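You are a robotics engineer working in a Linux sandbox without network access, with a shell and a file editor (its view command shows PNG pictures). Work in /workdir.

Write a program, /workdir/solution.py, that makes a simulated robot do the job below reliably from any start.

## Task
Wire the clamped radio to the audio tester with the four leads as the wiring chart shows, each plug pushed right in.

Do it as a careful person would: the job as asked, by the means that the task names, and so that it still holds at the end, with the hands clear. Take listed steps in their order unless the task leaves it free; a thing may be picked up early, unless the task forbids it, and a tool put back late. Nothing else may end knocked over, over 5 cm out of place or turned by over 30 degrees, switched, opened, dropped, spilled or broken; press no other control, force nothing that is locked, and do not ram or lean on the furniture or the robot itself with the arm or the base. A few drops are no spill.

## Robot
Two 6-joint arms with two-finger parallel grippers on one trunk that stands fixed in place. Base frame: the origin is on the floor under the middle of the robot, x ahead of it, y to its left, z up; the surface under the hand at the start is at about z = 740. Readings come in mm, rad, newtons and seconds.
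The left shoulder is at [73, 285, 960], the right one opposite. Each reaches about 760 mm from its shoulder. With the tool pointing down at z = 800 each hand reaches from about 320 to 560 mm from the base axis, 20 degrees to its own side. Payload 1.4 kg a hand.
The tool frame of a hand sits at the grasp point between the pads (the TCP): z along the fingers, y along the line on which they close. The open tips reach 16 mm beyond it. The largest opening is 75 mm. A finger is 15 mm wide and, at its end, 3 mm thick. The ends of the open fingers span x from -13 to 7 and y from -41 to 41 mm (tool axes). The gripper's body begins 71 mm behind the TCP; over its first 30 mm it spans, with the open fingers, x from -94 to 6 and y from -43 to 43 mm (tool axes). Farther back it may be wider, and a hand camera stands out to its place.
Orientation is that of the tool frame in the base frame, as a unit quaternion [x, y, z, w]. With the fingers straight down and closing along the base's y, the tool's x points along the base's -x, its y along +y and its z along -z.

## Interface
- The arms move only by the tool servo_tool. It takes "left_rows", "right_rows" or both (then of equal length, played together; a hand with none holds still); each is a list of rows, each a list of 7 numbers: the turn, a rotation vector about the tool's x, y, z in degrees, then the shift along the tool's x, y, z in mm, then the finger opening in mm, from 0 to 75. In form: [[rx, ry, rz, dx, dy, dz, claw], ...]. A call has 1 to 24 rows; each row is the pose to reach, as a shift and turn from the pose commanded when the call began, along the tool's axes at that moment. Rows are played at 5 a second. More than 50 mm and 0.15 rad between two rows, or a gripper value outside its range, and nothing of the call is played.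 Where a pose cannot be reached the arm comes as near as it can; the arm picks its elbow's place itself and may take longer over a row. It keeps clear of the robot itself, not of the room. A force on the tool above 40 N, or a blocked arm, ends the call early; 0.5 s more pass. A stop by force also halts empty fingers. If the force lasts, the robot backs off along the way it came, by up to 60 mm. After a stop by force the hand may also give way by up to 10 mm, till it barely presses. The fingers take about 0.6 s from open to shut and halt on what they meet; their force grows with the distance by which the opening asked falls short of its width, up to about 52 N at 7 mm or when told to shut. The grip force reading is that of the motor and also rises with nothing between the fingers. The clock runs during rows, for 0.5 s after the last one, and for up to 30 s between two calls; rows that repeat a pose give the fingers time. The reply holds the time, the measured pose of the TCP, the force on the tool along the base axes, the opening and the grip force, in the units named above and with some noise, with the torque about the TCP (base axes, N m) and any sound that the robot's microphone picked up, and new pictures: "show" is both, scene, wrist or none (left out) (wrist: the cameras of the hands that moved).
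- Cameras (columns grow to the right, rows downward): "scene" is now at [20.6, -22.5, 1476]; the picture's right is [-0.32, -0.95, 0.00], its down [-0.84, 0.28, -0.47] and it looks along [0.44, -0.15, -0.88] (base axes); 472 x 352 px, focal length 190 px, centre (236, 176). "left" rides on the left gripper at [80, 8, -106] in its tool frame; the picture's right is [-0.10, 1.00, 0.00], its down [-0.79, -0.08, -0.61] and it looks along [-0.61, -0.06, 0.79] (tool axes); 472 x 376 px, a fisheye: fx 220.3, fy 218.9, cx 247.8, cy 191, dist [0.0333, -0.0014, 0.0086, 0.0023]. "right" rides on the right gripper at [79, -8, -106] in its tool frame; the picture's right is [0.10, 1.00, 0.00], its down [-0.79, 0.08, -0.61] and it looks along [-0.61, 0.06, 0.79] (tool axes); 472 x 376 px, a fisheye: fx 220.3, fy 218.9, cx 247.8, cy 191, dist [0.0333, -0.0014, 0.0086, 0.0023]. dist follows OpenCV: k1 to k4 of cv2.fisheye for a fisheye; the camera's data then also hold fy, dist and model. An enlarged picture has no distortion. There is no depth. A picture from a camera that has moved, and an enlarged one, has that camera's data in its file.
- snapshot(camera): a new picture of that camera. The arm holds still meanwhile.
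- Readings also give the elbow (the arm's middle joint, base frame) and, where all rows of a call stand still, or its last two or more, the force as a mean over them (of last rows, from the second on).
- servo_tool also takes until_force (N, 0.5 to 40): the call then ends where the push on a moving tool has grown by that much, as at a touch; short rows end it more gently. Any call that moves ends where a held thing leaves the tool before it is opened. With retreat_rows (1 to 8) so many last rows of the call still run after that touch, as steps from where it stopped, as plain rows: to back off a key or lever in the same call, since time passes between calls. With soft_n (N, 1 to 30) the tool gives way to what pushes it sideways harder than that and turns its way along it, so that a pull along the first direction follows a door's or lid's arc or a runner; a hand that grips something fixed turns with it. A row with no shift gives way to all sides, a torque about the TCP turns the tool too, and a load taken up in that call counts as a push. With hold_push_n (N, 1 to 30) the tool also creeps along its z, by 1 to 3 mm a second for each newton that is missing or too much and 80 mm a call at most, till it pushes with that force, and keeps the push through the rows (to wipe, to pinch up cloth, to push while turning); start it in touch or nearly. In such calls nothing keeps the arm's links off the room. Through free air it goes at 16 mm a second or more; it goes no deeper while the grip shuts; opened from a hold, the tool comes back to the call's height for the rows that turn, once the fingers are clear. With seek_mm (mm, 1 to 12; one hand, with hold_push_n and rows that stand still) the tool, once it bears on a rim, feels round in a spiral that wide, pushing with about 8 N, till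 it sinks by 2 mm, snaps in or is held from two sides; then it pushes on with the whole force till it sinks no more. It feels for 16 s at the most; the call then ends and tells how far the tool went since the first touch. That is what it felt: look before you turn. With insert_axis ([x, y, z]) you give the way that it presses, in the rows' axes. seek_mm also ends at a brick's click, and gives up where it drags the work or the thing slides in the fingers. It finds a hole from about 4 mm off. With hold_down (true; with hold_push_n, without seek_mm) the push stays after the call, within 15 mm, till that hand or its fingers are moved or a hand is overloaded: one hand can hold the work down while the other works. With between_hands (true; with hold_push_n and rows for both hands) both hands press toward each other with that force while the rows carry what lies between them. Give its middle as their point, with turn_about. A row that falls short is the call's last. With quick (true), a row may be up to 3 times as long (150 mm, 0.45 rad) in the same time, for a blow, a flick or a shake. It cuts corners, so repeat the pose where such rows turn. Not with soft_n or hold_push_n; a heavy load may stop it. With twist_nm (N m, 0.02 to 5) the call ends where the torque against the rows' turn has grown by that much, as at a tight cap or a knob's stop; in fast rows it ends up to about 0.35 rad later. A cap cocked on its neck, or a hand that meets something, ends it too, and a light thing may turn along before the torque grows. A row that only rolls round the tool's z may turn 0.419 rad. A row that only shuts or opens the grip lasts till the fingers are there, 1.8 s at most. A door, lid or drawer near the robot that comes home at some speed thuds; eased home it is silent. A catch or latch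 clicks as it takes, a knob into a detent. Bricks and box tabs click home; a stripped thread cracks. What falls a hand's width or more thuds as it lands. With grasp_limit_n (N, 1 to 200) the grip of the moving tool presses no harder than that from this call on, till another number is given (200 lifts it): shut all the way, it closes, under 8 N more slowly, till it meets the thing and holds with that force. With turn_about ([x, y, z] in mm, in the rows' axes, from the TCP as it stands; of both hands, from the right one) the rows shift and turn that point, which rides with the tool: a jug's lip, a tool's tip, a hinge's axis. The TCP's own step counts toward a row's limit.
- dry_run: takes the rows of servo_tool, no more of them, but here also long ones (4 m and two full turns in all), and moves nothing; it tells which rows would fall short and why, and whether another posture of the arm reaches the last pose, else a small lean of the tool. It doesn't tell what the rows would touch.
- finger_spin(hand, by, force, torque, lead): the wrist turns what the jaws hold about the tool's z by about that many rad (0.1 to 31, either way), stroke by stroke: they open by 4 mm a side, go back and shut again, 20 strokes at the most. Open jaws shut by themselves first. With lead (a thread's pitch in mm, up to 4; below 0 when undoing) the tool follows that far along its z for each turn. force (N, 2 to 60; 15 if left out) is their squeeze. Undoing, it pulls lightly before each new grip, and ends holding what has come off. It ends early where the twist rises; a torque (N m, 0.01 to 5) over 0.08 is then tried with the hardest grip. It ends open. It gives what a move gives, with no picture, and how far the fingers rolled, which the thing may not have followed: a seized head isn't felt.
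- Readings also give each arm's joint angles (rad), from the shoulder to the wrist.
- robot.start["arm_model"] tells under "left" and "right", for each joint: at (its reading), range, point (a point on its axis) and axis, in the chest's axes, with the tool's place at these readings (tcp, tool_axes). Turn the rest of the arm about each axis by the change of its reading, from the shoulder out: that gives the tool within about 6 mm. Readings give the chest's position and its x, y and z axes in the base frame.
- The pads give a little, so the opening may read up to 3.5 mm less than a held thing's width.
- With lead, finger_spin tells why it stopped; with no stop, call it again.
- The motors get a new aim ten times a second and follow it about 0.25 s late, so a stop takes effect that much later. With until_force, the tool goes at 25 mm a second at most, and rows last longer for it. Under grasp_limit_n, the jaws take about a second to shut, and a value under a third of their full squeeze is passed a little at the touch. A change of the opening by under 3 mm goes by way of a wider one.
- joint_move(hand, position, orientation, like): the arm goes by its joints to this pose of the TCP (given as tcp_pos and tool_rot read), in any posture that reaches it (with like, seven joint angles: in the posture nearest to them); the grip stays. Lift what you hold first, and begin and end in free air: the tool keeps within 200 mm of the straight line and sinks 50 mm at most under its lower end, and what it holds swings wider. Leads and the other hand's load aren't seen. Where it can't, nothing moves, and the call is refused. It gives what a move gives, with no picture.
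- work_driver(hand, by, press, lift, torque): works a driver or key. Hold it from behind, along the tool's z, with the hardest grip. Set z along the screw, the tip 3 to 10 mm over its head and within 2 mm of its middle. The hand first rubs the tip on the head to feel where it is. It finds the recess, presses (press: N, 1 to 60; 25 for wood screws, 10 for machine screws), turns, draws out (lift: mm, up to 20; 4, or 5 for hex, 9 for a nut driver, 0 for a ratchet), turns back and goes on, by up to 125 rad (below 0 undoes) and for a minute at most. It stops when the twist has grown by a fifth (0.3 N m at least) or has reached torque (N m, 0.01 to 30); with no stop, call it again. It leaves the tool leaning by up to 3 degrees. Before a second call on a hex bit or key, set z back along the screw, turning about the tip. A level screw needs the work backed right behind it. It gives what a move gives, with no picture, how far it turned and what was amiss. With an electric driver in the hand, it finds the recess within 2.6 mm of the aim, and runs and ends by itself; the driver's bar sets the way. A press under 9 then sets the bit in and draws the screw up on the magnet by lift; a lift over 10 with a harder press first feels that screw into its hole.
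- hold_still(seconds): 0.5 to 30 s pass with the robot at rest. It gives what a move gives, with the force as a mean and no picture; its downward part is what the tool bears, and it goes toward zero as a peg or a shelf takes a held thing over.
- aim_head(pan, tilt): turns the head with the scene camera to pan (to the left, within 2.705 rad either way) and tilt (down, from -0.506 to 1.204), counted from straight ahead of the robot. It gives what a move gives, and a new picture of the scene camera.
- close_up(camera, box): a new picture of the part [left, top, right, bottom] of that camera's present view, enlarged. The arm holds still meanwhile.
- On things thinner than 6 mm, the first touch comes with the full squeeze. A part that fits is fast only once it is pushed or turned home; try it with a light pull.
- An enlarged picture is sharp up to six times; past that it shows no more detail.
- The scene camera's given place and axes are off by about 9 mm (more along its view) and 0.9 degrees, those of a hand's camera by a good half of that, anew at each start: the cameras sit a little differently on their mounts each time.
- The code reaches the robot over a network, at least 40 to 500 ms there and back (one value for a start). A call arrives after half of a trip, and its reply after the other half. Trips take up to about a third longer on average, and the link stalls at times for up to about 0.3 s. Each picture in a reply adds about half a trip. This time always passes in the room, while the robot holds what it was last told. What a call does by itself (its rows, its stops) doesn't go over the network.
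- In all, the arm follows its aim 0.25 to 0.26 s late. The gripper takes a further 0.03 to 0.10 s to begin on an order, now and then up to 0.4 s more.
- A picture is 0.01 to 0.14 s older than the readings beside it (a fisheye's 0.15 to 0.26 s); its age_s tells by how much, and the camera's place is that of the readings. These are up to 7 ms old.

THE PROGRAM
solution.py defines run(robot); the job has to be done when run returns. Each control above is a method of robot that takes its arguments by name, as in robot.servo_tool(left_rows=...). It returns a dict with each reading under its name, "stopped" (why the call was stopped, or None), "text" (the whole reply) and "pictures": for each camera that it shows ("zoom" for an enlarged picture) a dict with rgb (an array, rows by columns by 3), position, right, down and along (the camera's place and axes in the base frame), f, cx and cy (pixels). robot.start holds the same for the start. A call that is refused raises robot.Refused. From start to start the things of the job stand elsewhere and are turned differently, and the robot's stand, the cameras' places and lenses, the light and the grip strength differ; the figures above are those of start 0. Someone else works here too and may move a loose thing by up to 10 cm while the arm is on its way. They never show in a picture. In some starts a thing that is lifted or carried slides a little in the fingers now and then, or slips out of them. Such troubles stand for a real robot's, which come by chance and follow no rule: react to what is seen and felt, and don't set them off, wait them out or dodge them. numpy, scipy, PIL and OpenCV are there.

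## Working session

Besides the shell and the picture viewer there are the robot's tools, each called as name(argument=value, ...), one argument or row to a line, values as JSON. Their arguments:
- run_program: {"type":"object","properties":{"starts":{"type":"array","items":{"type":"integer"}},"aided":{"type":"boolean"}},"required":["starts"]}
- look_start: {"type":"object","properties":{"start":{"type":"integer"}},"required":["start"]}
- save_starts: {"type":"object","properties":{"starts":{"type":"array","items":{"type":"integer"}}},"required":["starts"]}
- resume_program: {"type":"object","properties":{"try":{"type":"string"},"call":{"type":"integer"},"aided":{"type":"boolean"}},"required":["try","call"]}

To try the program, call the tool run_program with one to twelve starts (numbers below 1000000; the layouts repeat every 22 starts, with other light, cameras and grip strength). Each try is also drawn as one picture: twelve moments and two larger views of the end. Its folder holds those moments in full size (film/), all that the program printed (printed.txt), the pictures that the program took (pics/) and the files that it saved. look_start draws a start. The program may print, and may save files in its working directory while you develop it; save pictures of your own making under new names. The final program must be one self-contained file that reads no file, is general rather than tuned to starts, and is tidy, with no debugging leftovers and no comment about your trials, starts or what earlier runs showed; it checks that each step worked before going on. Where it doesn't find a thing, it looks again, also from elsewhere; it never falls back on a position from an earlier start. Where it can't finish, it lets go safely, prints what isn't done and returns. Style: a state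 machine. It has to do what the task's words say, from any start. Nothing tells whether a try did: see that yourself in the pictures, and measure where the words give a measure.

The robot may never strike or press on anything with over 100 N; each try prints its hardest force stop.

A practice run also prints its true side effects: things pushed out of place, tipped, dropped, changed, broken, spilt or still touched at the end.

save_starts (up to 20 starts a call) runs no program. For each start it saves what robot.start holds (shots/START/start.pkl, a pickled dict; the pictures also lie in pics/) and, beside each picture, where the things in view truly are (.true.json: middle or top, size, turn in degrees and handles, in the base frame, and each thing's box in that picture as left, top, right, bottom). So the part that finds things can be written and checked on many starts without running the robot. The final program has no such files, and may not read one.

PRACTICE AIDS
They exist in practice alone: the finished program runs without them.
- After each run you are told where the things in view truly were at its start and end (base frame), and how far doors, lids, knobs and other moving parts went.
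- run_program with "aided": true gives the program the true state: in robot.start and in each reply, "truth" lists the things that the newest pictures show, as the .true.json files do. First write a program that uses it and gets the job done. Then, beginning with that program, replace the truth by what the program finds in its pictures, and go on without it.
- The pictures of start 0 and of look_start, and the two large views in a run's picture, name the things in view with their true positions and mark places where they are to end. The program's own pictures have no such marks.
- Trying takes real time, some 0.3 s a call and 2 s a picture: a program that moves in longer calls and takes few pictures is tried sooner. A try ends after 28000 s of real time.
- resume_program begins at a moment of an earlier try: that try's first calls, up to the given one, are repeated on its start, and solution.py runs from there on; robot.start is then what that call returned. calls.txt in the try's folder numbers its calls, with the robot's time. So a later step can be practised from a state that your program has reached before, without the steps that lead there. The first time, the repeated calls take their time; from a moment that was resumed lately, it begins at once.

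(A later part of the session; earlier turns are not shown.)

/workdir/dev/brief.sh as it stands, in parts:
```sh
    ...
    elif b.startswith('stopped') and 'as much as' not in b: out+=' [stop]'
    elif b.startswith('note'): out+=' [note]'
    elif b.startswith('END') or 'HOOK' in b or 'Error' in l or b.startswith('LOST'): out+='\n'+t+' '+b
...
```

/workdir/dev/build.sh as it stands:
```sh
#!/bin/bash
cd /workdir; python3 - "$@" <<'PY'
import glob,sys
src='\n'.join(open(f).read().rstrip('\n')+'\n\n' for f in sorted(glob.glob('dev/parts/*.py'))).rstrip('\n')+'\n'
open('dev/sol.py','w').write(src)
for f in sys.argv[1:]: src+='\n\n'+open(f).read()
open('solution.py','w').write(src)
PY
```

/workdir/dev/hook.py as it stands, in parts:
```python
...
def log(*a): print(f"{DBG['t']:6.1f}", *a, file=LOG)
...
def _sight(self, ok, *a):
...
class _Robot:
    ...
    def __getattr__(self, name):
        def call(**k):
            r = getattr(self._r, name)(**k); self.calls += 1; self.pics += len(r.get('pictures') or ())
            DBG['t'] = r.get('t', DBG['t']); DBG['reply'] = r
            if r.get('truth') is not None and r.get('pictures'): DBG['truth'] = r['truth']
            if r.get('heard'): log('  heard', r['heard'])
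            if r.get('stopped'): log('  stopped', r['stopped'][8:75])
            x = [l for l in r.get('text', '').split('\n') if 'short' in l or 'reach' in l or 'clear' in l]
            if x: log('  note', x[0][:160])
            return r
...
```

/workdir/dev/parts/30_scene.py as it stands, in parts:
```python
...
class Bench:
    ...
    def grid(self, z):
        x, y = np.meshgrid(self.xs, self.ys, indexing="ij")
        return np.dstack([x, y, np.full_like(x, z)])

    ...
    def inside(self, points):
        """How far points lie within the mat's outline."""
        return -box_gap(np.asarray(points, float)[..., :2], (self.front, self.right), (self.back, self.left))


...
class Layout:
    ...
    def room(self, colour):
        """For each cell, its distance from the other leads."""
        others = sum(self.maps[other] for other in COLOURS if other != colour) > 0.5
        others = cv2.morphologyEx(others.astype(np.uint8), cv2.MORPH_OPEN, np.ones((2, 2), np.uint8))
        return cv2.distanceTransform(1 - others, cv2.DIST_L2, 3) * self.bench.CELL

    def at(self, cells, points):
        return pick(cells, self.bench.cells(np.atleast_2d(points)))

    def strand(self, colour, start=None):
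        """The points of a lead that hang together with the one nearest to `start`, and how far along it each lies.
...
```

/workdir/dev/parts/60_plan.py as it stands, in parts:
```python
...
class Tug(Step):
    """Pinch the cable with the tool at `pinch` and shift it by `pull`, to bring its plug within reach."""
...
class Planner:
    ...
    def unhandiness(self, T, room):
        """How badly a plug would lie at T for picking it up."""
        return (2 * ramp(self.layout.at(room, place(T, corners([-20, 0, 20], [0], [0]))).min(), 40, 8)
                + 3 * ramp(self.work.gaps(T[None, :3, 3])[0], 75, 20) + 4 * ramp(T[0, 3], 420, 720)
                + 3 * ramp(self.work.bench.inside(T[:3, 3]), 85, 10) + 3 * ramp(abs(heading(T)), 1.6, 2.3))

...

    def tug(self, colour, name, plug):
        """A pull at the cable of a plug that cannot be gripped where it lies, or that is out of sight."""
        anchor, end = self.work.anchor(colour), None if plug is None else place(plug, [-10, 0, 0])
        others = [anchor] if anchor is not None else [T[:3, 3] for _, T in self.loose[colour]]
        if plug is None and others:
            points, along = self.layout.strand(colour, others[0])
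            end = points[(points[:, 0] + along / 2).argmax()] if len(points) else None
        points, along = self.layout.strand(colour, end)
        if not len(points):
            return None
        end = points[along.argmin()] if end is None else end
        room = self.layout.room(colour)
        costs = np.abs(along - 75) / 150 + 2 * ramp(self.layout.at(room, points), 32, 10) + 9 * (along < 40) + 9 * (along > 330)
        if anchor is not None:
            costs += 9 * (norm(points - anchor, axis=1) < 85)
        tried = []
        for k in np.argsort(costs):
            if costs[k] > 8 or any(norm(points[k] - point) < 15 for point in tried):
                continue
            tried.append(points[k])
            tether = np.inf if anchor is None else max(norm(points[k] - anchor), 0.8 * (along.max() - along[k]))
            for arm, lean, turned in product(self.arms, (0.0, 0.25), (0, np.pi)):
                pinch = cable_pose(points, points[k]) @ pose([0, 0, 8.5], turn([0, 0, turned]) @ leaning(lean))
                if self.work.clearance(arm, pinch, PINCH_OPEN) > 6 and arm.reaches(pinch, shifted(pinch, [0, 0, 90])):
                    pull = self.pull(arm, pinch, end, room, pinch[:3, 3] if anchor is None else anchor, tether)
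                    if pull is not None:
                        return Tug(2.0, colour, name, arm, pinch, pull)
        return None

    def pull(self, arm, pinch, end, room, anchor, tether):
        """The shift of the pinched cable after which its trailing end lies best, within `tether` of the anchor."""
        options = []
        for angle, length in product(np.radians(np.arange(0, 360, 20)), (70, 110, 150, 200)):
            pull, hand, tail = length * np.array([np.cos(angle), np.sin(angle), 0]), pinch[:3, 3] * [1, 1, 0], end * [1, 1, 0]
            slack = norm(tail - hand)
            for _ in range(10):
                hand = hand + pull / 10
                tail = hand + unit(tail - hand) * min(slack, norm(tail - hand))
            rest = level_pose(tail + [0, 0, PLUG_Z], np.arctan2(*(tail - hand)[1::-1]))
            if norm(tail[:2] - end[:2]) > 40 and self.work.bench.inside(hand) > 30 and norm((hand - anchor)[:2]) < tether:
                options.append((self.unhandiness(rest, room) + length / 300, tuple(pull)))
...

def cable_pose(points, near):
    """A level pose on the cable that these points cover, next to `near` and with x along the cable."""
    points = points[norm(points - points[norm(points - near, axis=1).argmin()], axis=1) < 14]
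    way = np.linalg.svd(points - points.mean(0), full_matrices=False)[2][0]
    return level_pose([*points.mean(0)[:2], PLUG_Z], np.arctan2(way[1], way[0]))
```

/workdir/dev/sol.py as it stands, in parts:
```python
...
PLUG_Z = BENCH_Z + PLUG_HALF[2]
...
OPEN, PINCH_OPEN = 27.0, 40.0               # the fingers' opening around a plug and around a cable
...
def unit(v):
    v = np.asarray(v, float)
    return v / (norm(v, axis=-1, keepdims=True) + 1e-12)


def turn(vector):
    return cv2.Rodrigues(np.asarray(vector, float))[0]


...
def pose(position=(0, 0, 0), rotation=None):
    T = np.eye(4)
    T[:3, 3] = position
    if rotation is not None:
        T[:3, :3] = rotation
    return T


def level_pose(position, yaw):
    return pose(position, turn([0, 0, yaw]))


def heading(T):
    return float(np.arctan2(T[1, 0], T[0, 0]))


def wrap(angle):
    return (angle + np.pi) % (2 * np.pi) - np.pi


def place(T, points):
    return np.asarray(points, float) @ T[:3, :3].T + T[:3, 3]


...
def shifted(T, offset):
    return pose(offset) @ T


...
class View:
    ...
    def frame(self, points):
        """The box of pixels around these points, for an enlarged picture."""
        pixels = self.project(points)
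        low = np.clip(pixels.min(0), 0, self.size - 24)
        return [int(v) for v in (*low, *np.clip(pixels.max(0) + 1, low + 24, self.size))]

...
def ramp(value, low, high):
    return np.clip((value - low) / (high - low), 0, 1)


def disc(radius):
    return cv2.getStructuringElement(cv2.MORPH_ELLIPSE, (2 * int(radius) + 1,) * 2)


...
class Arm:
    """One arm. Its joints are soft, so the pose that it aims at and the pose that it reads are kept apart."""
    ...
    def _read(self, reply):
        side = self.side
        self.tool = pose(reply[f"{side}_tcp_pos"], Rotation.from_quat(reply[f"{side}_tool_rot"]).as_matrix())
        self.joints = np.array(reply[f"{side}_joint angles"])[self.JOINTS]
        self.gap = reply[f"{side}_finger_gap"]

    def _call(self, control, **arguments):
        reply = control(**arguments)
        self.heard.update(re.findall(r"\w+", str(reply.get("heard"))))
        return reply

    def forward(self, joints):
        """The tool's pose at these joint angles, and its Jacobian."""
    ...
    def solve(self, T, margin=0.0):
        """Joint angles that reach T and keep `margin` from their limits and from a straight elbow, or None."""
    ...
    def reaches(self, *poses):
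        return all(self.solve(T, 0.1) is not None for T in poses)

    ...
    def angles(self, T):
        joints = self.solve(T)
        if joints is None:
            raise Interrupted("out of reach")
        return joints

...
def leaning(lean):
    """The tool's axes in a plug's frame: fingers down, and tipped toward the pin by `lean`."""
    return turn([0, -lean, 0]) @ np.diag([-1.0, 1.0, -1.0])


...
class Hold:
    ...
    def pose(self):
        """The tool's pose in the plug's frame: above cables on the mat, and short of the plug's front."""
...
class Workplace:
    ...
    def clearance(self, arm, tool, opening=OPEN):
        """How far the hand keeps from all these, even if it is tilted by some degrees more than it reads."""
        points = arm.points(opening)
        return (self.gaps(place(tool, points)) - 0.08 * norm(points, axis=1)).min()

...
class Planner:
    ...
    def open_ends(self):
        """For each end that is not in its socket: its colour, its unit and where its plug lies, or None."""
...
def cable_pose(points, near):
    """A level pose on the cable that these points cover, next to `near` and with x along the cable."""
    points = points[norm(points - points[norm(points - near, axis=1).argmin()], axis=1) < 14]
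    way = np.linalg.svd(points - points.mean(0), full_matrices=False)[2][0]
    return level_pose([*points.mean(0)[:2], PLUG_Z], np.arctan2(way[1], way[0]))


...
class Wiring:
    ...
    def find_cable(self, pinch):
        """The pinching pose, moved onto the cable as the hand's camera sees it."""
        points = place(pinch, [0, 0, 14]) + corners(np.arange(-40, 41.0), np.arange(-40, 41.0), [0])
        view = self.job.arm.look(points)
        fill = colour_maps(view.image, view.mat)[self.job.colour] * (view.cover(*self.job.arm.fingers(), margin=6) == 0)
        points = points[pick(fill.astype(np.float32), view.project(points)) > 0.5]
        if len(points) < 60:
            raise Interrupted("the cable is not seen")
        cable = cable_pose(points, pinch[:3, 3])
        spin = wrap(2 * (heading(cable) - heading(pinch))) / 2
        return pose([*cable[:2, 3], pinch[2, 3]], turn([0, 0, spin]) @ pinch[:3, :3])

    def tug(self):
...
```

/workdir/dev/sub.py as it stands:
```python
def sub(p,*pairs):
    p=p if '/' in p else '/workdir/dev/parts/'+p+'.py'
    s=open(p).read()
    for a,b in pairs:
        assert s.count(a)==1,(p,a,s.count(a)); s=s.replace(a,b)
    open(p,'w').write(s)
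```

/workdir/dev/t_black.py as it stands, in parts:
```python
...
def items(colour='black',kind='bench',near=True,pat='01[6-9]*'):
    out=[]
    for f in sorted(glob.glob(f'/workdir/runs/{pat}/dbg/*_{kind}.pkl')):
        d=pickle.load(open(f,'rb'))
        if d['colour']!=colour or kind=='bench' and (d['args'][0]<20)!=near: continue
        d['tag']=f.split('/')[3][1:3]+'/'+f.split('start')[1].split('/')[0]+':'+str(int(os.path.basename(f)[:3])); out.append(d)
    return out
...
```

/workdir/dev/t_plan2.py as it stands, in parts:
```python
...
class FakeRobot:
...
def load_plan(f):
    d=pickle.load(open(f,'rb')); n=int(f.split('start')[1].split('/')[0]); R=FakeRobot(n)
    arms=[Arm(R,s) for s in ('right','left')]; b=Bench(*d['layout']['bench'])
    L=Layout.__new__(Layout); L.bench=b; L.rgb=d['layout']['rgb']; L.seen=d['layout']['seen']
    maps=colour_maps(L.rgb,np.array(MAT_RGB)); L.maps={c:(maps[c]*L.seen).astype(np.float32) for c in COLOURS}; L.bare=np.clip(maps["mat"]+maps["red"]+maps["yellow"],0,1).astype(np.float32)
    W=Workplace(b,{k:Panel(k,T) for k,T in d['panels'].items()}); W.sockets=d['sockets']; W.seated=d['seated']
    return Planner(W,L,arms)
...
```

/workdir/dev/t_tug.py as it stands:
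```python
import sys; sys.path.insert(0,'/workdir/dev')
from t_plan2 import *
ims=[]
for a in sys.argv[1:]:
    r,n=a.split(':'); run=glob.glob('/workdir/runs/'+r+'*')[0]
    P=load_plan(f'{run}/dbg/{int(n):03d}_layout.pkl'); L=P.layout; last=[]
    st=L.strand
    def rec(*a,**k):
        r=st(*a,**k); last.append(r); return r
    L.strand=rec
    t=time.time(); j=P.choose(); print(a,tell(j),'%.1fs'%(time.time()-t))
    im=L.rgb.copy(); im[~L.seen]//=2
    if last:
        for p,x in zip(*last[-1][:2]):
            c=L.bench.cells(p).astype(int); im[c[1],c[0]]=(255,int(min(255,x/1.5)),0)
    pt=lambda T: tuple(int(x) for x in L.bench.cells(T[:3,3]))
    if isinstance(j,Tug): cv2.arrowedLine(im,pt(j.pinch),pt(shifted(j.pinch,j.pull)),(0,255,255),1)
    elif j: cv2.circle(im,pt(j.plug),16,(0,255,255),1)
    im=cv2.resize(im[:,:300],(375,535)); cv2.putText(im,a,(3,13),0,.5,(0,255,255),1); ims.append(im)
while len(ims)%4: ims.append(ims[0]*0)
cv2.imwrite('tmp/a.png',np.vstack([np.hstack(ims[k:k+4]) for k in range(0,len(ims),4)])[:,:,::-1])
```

```bash
cd /workdir; cat > dev/t_moves.py <<'EOF'
import pickle,glob,sys,numpy as np
np.set_printoptions(precision=1,suppress=True,linewidth=200)
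R=[]
for f in glob.glob(f'runs/{sys.argv[1]}/dbg/moves.pkl'):
    for m in pickle.load(open(f,'rb')):
        if 'dist' in m: R.append((m['q'][2],m['q'][1],np.linalg.norm(m['err']),m['dist'],m['state'],m['side'],f.split('/')[1],m['t'],m['err']))
for lo,hi in ((0,.5),(.5,.7),(.7,.8),(.8,.9),(.9,1),(1,1.1),(1.1,1.2),(1.2,1.4),(1.4,1.7),(1.7,3)):
    for st in (('grasp','line_up'),('approach','carry','tug','relay')):
        e=[r[2] for r in R if lo<=r[0]<hi and r[4] in st]
        print(lo,hi,st[0],len(e),np.percentile(e,[50,90,100]) if e else '',end='   |   ')
    print()
for r in R:
    if r[0]<1.0 and r[4] in('grasp','line_up','tug') and '20_start69' not in r[6]: print(r[6],r[7],r[4],r[5],'elbow %.2f sh %.2f dist %.0f'%(r[0],r[1],r[3]),r[8])
EOF
python3 dev/t_moves.py '0[12]*'
```

```text
0 0.5 grasp 7 [17.3 24.4 27.8]   |   0 0.5 approach 1 [6.2 6.2 6.2]   |   
0.5 0.7 grasp 20 [ 5.7 12.  15.3]   |   0.5 0.7 approach 6 [4.4 7.9 9. ]   |   
0.7 0.8 grasp 4 [10.4 14.7 15. ]   |   0.7 0.8 approach 15 [ 6.5 13.3 18.2]   |   
0.8 0.9 grasp 4 [ 7.1 14.2 17.1]   |   0.8 0.9 approach 10 [ 7.6 12.5 13.4]   |   
0.9 1 grasp 37 [ 6.8 12.9 27.7]   |   0.9 1 approach 6 [ 5.   9.  11.7]   |   
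1 1.1 grasp 10 [ 9.  11.8 14.8]   |   1 1.1 approach 12 [ 6.7  9.  10.7]   |   
1.1 1.2 grasp 39 [ 7.7 19.1 23.3]   |   1.1 1.2 approach 11 [ 6.9 11.3 14.4]   |   
1.2 1.4 grasp 40 [ 7.6 12.6 18.2]   |   1.2 1.4 approach 22 [6.5 9.1 9.9]   |   
1.4 1.7 grasp 67 [ 6.9 13.5 22.9]   |   1.4 1.7 approach 51 [ 5.8  9.3 12.3]   |   
1.7 3 grasp 434 [ 4.5  6.7 18.3]   |   1.7 3 approach 345 [ 4.3  7.3 40.8]   |   
019_start45 569.9 grasp right elbow 0.89 sh 1.14 dist 46 [1.9 0.5 6.5]
019_start45 571.6 grasp right elbow 0.91 sh 1.16 dist 17 [2.2 2.2 7.5]
019_start45 572.8 grasp right elbow 0.93 sh 1.15 dist 10 [ 2.  -0.4 -6.3]
019_start45 576.2 grasp right elbow 0.94 sh 1.14 dist 10 [-0.  -5.9 -9.7]
019_start45 577.4 grasp right elbow 0.81 sh 1.07 dist 62 [ 0.1 -3.3 -6.1]
019_start47 214.0 line_up right elbow 0.94 sh 1.03 dist 9 [0.2 2.9 9. ]
019_start47 215.8 line_up right elbow 0.94 sh 1.05 dist 6 [0.5 0.5 4.1]
019_start47 217.5 line_up right elbow 0.94 sh 1.05 dist 12 [-0.9 -0.2 -5.8]
019_start47 219.5 line_up right elbow 0.94 sh 1.04 dist 4 [-1.5 -2.4 -7.2]
019_start47 221.0 line_up right elbow 0.94 sh 1.04 dist 5 [-0.9 -1.8 -3.7]
019_start47 227.2 line_up right elbow 0.94 sh 1.03 dist 12 [-0.3  1.4  9.6]
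019_start47 229.5 line_up right elbow 0.92 sh 1.05 dist 3 [-0.4  1.   5.8]
019_start47 231.0 line_up right elbow 0.92 sh 1.05 dist 4 [0.8 0.3 5.4]
019_start47 351.8 grasp left elbow 0.91 sh 1.14 dist 39 [2.2 0.7 4.9]
019_start47 353.8 grasp left elbow 0.95 sh 1.16 dist 24 [ 0.5 -1.1  5.6]
019_start47 357.9 grasp left elbow 0.95 sh 1.16 dist 10 [ 0.8 -2.3 -5.5]
019_start47 368.4 line_up left elbow 0.96 sh 1.08 dist 9 [-1.  -1.8  3.2]
019_start47 402.4 grasp left elbow 0.90 sh 1.17 dist 43 [2.3 1.5 2.7]
019_start47 404.4 grasp left elbow 0.94 sh 1.18 dist 20 [1.1 0.5 8. ]
019_start47 409.3 grasp left elbow 0.95 sh 1.18 dist 10 [ 3.6  0.9 -2.1]
019_start47 410.6 grasp left elbow 0.88 sh 1.11 dist 62 [ -4.6   1.  -16.5]
019_start47 517.0 grasp right elbow 0.80 sh 1.24 dist 45 [ 1.4 -1.8  6.2]
019_start47 521.8 grasp right elbow 0.99 sh 1.18 dist 22 [10.7  4.6 25.1]
019_start47 547.3 grasp right elbow 0.88 sh 1.20 dist 50 [ 2.2 -0.2  6.9]
019_start47 549.5 grasp right elbow 0.93 sh 1.21 dist 23 [ 3.2 -0.3 14.6]
019_start47 551.0 grasp right elbow 0.93 sh 1.21 dist 4 [-0.1 -2.6 10.7]
019_start47 552.3 grasp right elbow 0.92 sh 1.22 dist 5 [-3.7 -0.2 10.6]
019_start47 553.6 grasp right elbow 0.92 sh 1.22 dist 7 [-2.4  2.5 13.6]
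019_start47 554.9 grasp right elbow 0.92 sh 1.22 dist 7 [-5.6  3.4 14. ]
019_start47 556.2 grasp right elbow 0.93 sh 1.21 dist 4 [-7.4  2.1  9.4]
019_start47 602.9 grasp right elbow 0.59 sh 1.28 dist 50 [1.2 1.  6.7]
019_start47 605.1 grasp right elbow 0.57 sh 1.28 dist 11 [2.1 3.1 5.1]
019_start47 606.4 grasp right elbow 0.57 sh 1.31 dist 11 [ 2.7  0.2 -0.1]
019_start47 607.7 grasp right elbow 0.58 sh 1.32 dist 8 [4.3 2.2 1. ]
019_start47 609.2 grasp right elbow 0.51 sh 1.35 dist 9 [0.1 4.8 7.1]
019_start47 613.3 grasp right elbow 0.48 sh 1.37 dist 10 [-0.3  3.3 -4.5]
019_start47 614.6 grasp right elbow 0.24 sh 1.41 dist 62 [ -4.3  -4.2 -27.2]
020_start48 360.6 grasp left elbow 0.97 sh 1.20 dist 23 [-0.5 -3.8  7.6]
020_start48 362.5 grasp left elbow 0.94 sh 1.21 dist 4 [ 2.  -3.1  8. ]
020_start48 366.9 grasp left elbow 0.93 sh 1.21 dist 10 [ 4.4 -2.2  1.2]
019_start36 199.9 grasp left elbow 0.62 sh 1.29 dist 46 [-1.  -1.9  5.1]
019_start36 202.1 grasp left elbow 0.62 sh 1.34 dist 23 [-0.2 -3.   6.4]
019_start36 207.2 grasp left elbow 0.63 sh 1.34 dist 10 [-1.  -0.3 -5.7]
019_start36 208.6 grasp left elbow 0.71 sh 1.19 dist 67 [ -2.2   2.3 -13.8]
019_start36 341.8 line_up right elbow 0.99 sh 1.03 dist 21 [0.6 2.4 4.5]
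019_start36 344.9 line_up right elbow 0.97 sh 1.03 dist 9 [2.4 2.5 7.4]
019_start36 346.8 line_up right elbow 0.98 sh 1.03 dist 6 [ 1.8  0.4 -1.2]
020_start67 323.0 grasp right elbow 0.52 sh 1.35 dist 45 [ 5.4  1.7 14.2]
020_start67 324.6 grasp right elbow 0.59 sh 1.32 dist 11 [-0.9 -3.3 -9. ]
020_start67 325.6 grasp right elbow 0.58 sh 1.35 dist 30 [ 3.4  2.  11.2]
020_start67 327.1 grasp right elbow 0.50 sh 1.40 dist 5 [2.7 2.1 7.4]
020_start67 328.3 grasp right elbow 0.55 sh 1.37 dist 8 [ 3.3 -1.1 -0.2]
020_start67 331.4 grasp right elbow 0.54 sh 1.37 dist 10 [ -0.9  -4.4 -11.8]
020_start67 332.6 grasp right elbow 0.72 sh 1.15 dist 77 [ 1.2  0.7 -5.9]
020_start58 182.8 grasp left elbow 0.66 sh 1.28 dist 47 [-1.9 -1.5  4.9]
020_start58 184.7 grasp left elbow 0.68 sh 1.31 dist 24 [-0.  -3.9  7.1]
020_start58 189.2 grasp left elbow 0.66 sh 1.32 dist 10 [-2.1 -1.1 -4.6]
020_start58 190.5 grasp left elbow 0.74 sh 1.17 dist 67 [ -2.8   3.2 -14.4]
019_start56 375.9 grasp right elbow 0.99 sh 1.09 dist 50 [3.7 1.  9. ]
019_start56 377.7 grasp right elbow 0.99 sh 1.13 dist 15 [ 1.5 -4.6  3.9]
019_start56 381.4 grasp right elbow 0.98 sh 1.14 dist 10 [ 3.   0.  -6.1]
```

```bash
cd /workdir; cat > dev/t_still.py <<'EOF'
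import sys; sys.path.insert(0,'dev')
from t_plan2 import *
np.set_printoptions(precision=1,suppress=True,linewidth=200)
R=[]
for run in sorted(glob.glob('runs/'+sys.argv[1])):
    M=pickle.load(open(f'{run}/dbg/moves.pkl','rb')); A={s:Arm(FakeRobot(int(run.split('start')[1])),s) for s in ('left','right')}
    last={m['n']:m for m in M}; rows=[]
    for n,m in last.items():
        f=glob.glob(f'{run}/dbg/{n+1:03d}_bench.pkl')+glob.glob(f'{run}/dbg/{n+1:03d}_sight.pkl')+glob.glob(f'{run}/dbg/{n+1:03d}_hand.pkl')
        if f and m['state'] in('grasp','line_up','approach','carry'):
            d=pickle.load(open(f[0],'rb')); rows.append((n+1,m['side'],m['q'][2],d['tool'][:3,3]-A[m['side']].forward(m['q'])[0][:3,3],m['state']))
    for s in ('left','right'):
        r=[x for x in rows if x[1]==s]
        if r:
            med=np.median([x[3] for x in r],0)
            for x in r:
                e=norm(x[3]-med); R.append((x[2],e))
                if e>1.2: print(run[5:],x[0],x[4],s,'%.2f'%x[2],x[3]-med)
R=np.array(R)
for lo,hi in ((0,.7),(.7,1),(1,1.4),(1.4,3)): e=R[(R[:,0]>=lo)&(R[:,0]<hi),1]; print(lo,hi,len(e),np.percentile(e,[50,90,100]).round(2).tolist())
EOF
python3 dev/t_still.py '020*'
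```

```text
020_start48 71 carry left 1.35 [ 0.6  0.9 -0.8]
020_start48 72 carry left 1.69 [-0.8 -0.1 -1.1]
020_start48 37 grasp right 2.13 [-0.4 -1.  -0.8]
020_start58 42 approach left 0.76 [1.9 0.2 0.3]
020_start58 43 grasp left 0.66 [1.7 0.1 0. ]
020_start58 44 grasp left 0.68 [ 1.7  0.8 -0.7]
020_start58 6 grasp right 1.12 [ 0.6  1.5 -0.3]
020_start58 7 grasp right 1.14 [-0.4  1.4  0.6]
020_start58 8 grasp right 1.14 [-0.6  1.1 -0.1]
020_start58 9 grasp right 1.15 [-0.6  1.1 -0. ]
020_start58 30 grasp right 1.38 [-1.4  1.1 -0.3]
020_start58 46 approach right 2.25 [-1.5 -1.4 -0.7]
020_start58 60 carry right 2.43 [-1.  -0.6 -0.7]
020_start58 62 line_up right 2.37 [ 1.2 -0.3  0.7]
020_start58 72 line_up right 1.19 [0.8 0.3 0.9]
020_start67 5 approach right 1.39 [-0.2 -0.9 -0.9]
020_start69 111 grasp left 0.38 [ 1.2 -0.   4.6]
020_start69 112 grasp left 0.41 [-2.1  0.7 -3.6]
020_start69 113 grasp left 0.46 [2.3 0.  3. ]
020_start69 116 grasp left 0.49 [1.2 0.2 3. ]
020_start69 6 grasp right 2.24 [1.2 0.8 0.3]
020_start69 17 approach right 1.28 [ 0.1 -1.4 -1.2]
020_start69 19 grasp right 1.28 [ 0.5 -1.4 -0.6]
020_start69 31 approach right 2.00 [ 0.  -1.1 -0.8]
020_start69 100 carry right 2.19 [-1.3 -0.3 -1.1]
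020_start69 129 grasp right 2.33 [1.1 0.6 0.3]
020_start69 151 approach right 1.15 [ 0.1 -0.6 -1.3]
0 0.7 15 [1.07, 4.01, 4.73]
0.7 1 14 [0.74, 1.14, 1.92]
1 1.4 36 [0.86, 1.57, 1.82]
1.4 3 228 [0.57, 1.03, 2.16]
```

```bash
cd /workdir; python3 - <<'EOF'
import sys; sys.path.insert(0,'dev')
from sub import sub
sub('50_arm',
('''        """An enlarged picture of these points from the hand's camera."""
        offset = np.zeros(3) if self.camera_offset is None else self.camera_offset
        box = self.lens.frame(place(self.lens_tool, place(inv(self.tool), points) - offset))
        picture = self._call(self.robot.close_up, camera=self.side, box=box)["pictures"]["zoom"]
        self.tool = shifted(self.tool, picture["position"] - place(self.tool @ inv(self.lens_tool), self.lens.origin))
''','''        """An enlarged picture of these points from the hand's camera, once the arm has stopped swaying."""
        offset = np.zeros(3) if self.camera_offset is None else self.camera_offset
        for attempt in range(4):
            if attempt:
                self._read(self._call(self.robot.hold_still, seconds=attempt))
            box = self.lens.frame(place(self.lens_tool, place(inv(self.tool), points) - offset))
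            picture = self._call(self.robot.close_up, camera=self.side, box=box)["pictures"]["zoom"]
            sway = picture["position"] - place(self.tool @ inv(self.lens_tool), self.lens.origin)
            self.tool = shifted(self.tool, sway)
            if norm(sway) < 1:
                break
'''))
sub('30_scene',
('''        lead = ((self.maps[colour] > 0.4) & (self.bench.inside(self.bench.grid(PLUG_Z)) > 14)).astype(np.uint8)
        unseen = cv2.dilate(lead, disc(20)) & ~self.seen & (self.bench.inside(self.bench.grid(PLUG_Z)) > 14)
        _, labels, boxes, _ = cv2.connectedComponentsWithStats(cv2.dilate(lead, disc(3)) | unseen)
''','''        within = self.bench.inside(self.bench.grid(PLUG_Z)) > 14
        lead = ((self.maps[colour] > 0.4) & within).astype(np.uint8)
        hidden = cv2.dilate(lead, disc(20)) & within & (~self.seen | (self.room(colour) < 4))
        _, labels, boxes, _ = cv2.connectedComponentsWithStats(cv2.dilate(lead, disc(1)) | hidden)
'''))
sub('60_plan',
('''        costs = np.abs(along - 75) / 150 + 2 * ramp(self.layout.at(room, points), 32, 10) + 9 * (along < 40) + 9 * (along > 330)
''','''        crowd = (norm(points[:, None] - points, axis=2) < 20).sum(1)
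        costs = (np.abs(along - 75) / 150 + 2 * ramp(self.layout.at(room, points), 32, 10)
                 + 9 * ((along < 40) | (along > 400) | (crowd > 1.35 * np.median(crowd))))
'''),
('''product(self.arms, (0.0, 0.25), (0, np.pi))''','''product(self.arms, (0.0, 0.25, 0.45), (0, np.pi))'''),
('''arm.reaches(pinch, shifted(pinch, [0, 0, 90])):''','''arm.reaches(pinch, shifted(pinch, [0, 0, 90])) and arm.stretch(pinch) < 0.5:'''),
('''                yield hold.cost + (12 - clearance) / 6, hold''','''                yield hold.cost + (12 - clearance) / 6 + 3 * arm.stretch(tool), hold'''))
sub('50_arm',('''    def points(self, gap):''','''    def stretch(self, T):
        """From 0 to 1, how near to straight the elbow is at T; the straighter it is, the more the arm sways."""
        return ramp(self.angles(T)[2], 1.0, 0.6)

    def points(self, gap):'''))
EOF
python3 - <<'EOF'
s=open('/workdir/dev/hook.py').read()
s=s.replace("            if r.get('heard'):","            if name == 'hold_still': log('  sway')\n            if r.get('heard'):")
open('/workdir/dev/hook.py','w').write(s)
s=open('/workdir/dev/brief.sh').read()
s=s.replace("    elif b.startswith('note')","    elif b=='sway': out+='~'\n    elif b.startswith('note')")
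open('/workdir/dev/brief.sh','w').write(s)
EOF
bash dev/build.sh dev/hook.py
python3 dev/t_tug.py 020_start58:79 020_start58:81 020_start58:93 020_start48:64 020_start48:77 020_start69:106 020_start69:122 020_start69:126
cat > /tmp/dbg.py <<'EOF'
import sys; sys.path.insert(0,'/workdir/dev')
from t_plan2 import *
P=load_plan(glob.glob('/workdir/runs/020_start69*/dbg/106_layout.pkl')[0]); b=P.work.bench; print(b.left,b.front)
pl=[e for e in P.open_ends()][0]; print(pl[:2],pl[2][:2,3]); arm=P.arms[1]
pts,al=P.layout.strand('black',pl[2][:3,3])
for a in (45,60,75,100,130):
    k=np.abs(al-a).argmin()
    for lean,t in product((0,.25,.45),(0,np.pi)):
        pinch=cable_pose(pts,pts[k])@pose([0,0,8.5],turn([0,0,t])@leaning(lean)); q=arm.solve(pinch)
        print(a,pinch[:2,3].round(),lean,round(t),'clear %.0f'%P.work.clearance(arm,pinch,PINCH_OPEN),arm.reaches(pinch,shifted(pinch,[0,0,90])),None if q is None else q[2].round(2))
EOF
python3 /tmp/dbg.py | grep -v None
```

```text
020_start58:79 Tug 22.0 black radio left [522. 226.] by [-141.   51.] 0.9s
020_start58:81 Tug 22.0 black tester left [405. 179.] by [-55.  95.] 0.7s
020_start58:93 Tug 22.0 black tester left [425. 212.] by [-66. -24.] 1.3s
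020_start48:64 Tug 22.0 black radio left [588. 107.] by [-200.    0.] 2.3s
020_start48:77 Tug 22.0 black tester right [369.  25.] by [-35. -61.] 0.7s
020_start69:106 Job 21.1 black radio left at [677. 248.] -24 lean 35 roll 14 1.1s
020_start69:122 Job 21.3 black radio left at [674. 244.] -30 lean 35 roll 14 0.9s
020_start69:126 Tug 22.0 black radio right [329.  93.] by [-12. -69.] 0.6s
331.01614115988536 189.70437116813892
('black', 'radio') [677.2  248.02]
45 [643. 265.] 0.45 3 clear -11 False 0.64
60 [630. 271.] 0.45 3 clear -10 True 0.87
75 [618. 277.] 0.45 3 clear -20 True 1.0
100 [599. 286.] 0.25 3 clear -18 False 0.65
100 [599. 286.] 0.45 3 clear -28 True 1.18
130 [574. 299.] 0.25 3 clear -47 True 0.98
130 [574. 299.] 0.45 3 clear -57 True 1.33
```

View /workdir/tmp/a.png

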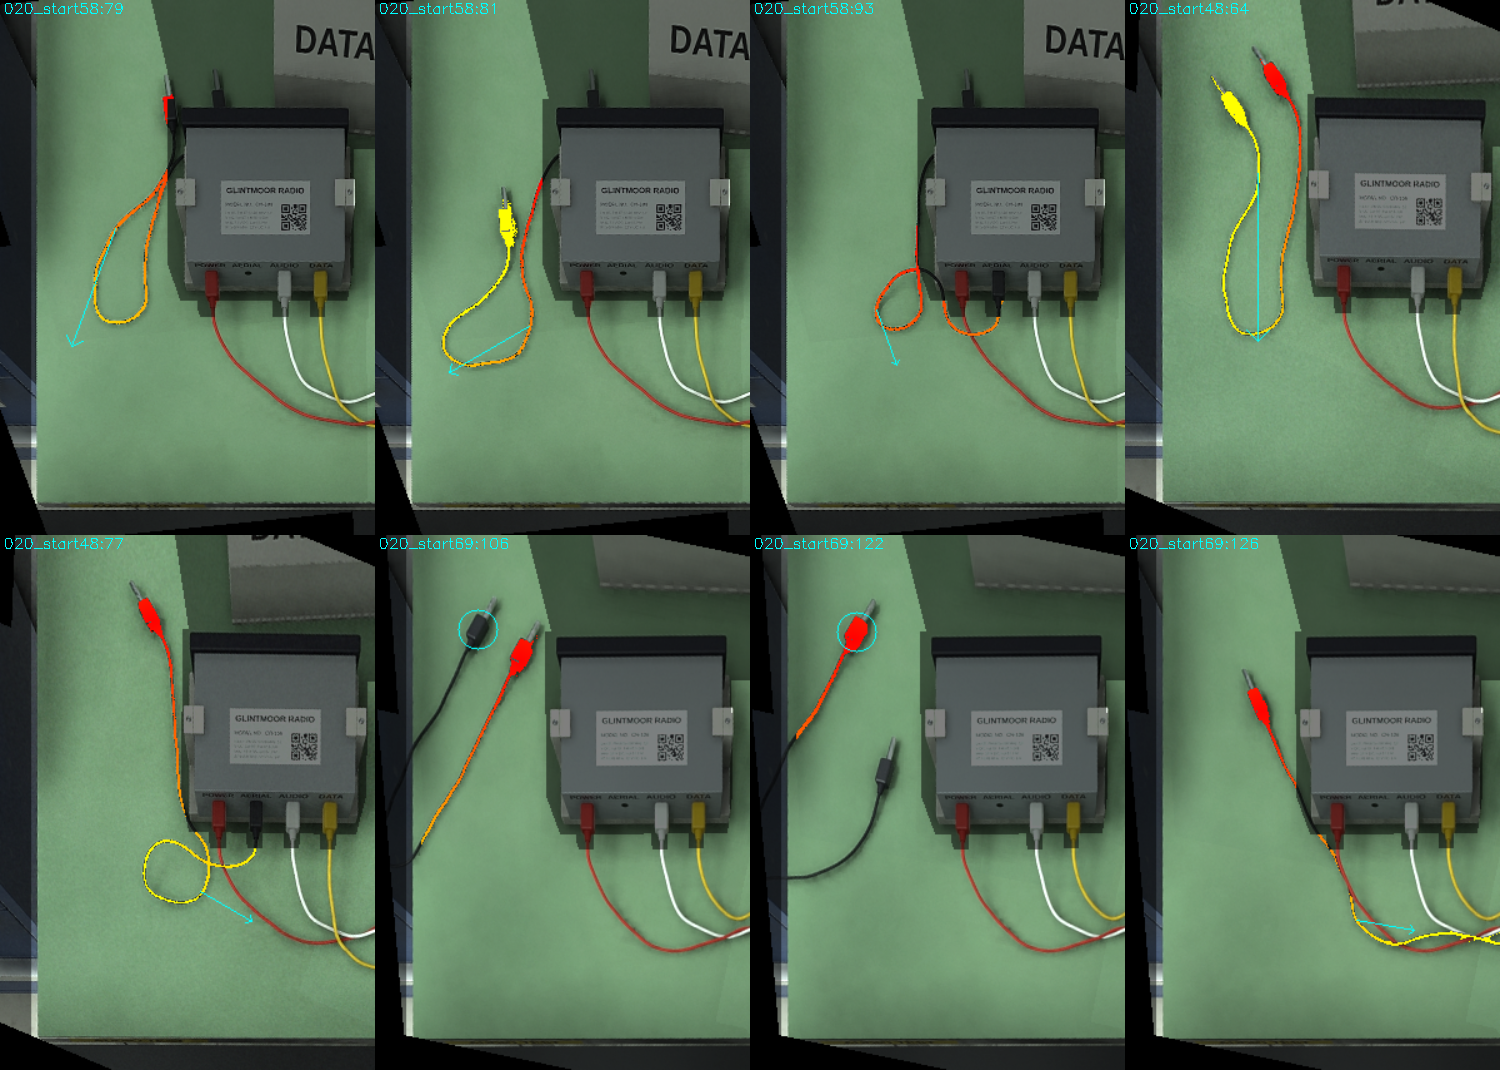

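```bash
cd /workdir; python3 - <<'EOF'
import sys,re; sys.path.insert(0,'dev')
from sub import sub
s=open('dev/parts/60_plan.py').read()
a=s.index('    def tug(self')
s=s[:a]+'''    def tug(self, colour, name, plug):
        """A pull at the cable of a plug that cannot be gripped where it lies, or that is out of sight; or None."""
        anchor, end = self.work.anchor(colour), None if plug is None else place(plug, [-10, 0, 0])
        others = [anchor] if anchor is not None else [T[:3, 3] for _, T in self.loose[colour]]
        if plug is None and others:
            points, along = self.layout.strand(colour, others[0])
            end = points[(points[:, 0] + along / 2).argmax()] if len(points) else None
        points, along = self.layout.strand(colour, end)
        if not len(points):
            return None
        end = points[along.argmin()] if end is None else end
        room, crowd = self.layout.room(colour), (norm(points[:, None] - points, axis=2) < 20).sum(1)
        costs = np.abs(along - 75) / 150 + 2 * ramp(self.layout.at(room, points), 32, 10)
        free = (along > 40) & (along < 400) & (crowd < 1.35 * np.median(crowd))
        tethers = np.full(len(points), np.inf)
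        if anchor is not None:
            free &= norm(points - anchor, axis=1) > 85
            tethers = np.maximum(norm(points - anchor, axis=1), 0.8 * (along.max() - along))
        options = []
        while free.any() and len(options) < 8:
            k = np.where(free, costs, np.inf).argmin()
            free &= norm(points - points[k], axis=1) > 20
            for arm in self.arms:
                for cost, pinch in islice(self.pinches(arm, cable_pose(points, points[k])), 2):
                    options += [(costs[k] + cost + rest, arm, pinch, pull) for rest, pull in islice(
                        self.pulls(arm, pinch, end, room, points[k] if anchor is None else anchor, tethers[k]), 1)]
        return Tug(2.0, colour, name, *min(options, key=lambda option: option[0])[1:]) if options else None

    def pinches(self, arm, cable):
        """The tool's poses in which an arm can pinch a cable, with their costs."""
        outward = (cable[:3, 3] - arm.pivots[0])[:2]
        about = np.pi * (cable[:2, 0] @ outward < 0)
        for askew, lean in product((0, 0.45, -0.45), (0.0, 0.25, 0.45)):
            pinch = cable @ pose([0, 0, 8.5], turn([0, 0, about + askew]) @ leaning(lean))
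            if (norm(outward) < 620 and self.work.clearance(arm, pinch, PINCH_OPEN) > 6
                    and arm.reaches(pinch, shifted(pinch, [0, 0, 90])) and arm.stretch(pinch) < 0.5):
                yield abs(askew) + lean / 2 + arm.stretch(pinch), pinch

    def pulls(self, arm, pinch, end, room, anchor, tether):
        """Shifts of a pinched cable, within `tether` of the anchor, and how badly its trailing end then lies."""
        options = []
        for angle, length in product(np.radians(np.arange(0, 360, 20)), (70, 110, 150, 200)):
            pull = length * np.array([np.cos(angle), np.sin(angle), 0])
            hand, tail = pinch[:3, 3] * [1, 1, 0], end * [1, 1, 0]
            slack = norm(tail - hand)
            for _ in range(10):
                hand = hand + pull / 10
                tail = hand + unit(tail - hand) * min(slack, norm(tail - hand))
            rest = level_pose(tail + [0, 0, PLUG_Z], np.arctan2(*(tail - hand)[1::-1]))
            if norm((tail - end)[:2]) > 40 and self.work.bench.inside(hand) > 30 and norm((hand - anchor)[:2]) < tether:
                options.append((self.unhandiness(rest, room) + length / 300, pull))
        for cost, pull in sorted(options, key=lambda option: option[0])[:20]:
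            stops = [shifted(pinch, pull * share) for share in (0.25, 0.5, 0.75, 1)]
            if all(self.work.clearance(arm, T, PINCH_OPEN) > 6 for T in stops) and arm.reaches(*stops[1::2]):
                yield cost, pull


'''+s[s.index('def cable_pose'):]
open('dev/parts/60_plan.py','w').write(s)
sub('70_machine',('''        cable = cable_pose(points, pinch[:3, 3])
        spin = wrap(2 * (heading(cable) - heading(pinch))) / 2
        return pose([*cable[:2, 3], pinch[2, 3]], turn([0, 0, spin]) @ pinch[:3, :3])
''','''        tips = place(pinch, [0, 0, 14])
        return shifted(pinch, (cable_pose(points, tips)[:3, 3] - tips) * [1, 1, 0])
'''))
EOF
bash dev/build.sh dev/hook.py
python3 dev/t_tug.py 020_start58:79 020_start58:81 020_start58:93 020_start48:64 020_start48:77 020_start69:106 020_start69:122 020_start69:126
```

```text
020_start58:79 Tug 22.0 black radio left [538. 211.] by [-188.   68.] 2.0s
020_start58:81 Tug 22.0 black tester left [363. 224.] by [-103.   38.] 2.2s
020_start58:93 Tug 22.0 black tester left [431. 211.] by [-70.   0.] 1.2s
020_start48:64 Tug 22.0 black radio left [562. 112.] by [-200.    0.] 2.3s
020_start48:77 Tug 22.0 black tester left [427.  77.] by [-103.  -38.] 1.3s
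020_start69:106 Tug 22.0 black radio left [609. 281.] by [-188.  -68.] 1.5s
020_start69:122 Tug 22.0 black radio left [608. 279.] by [-188.  -68.] 0.8s
020_start69:126 Tug 22.0 black radio left [310.  12.] by [-66.  24.] 1.6s
```

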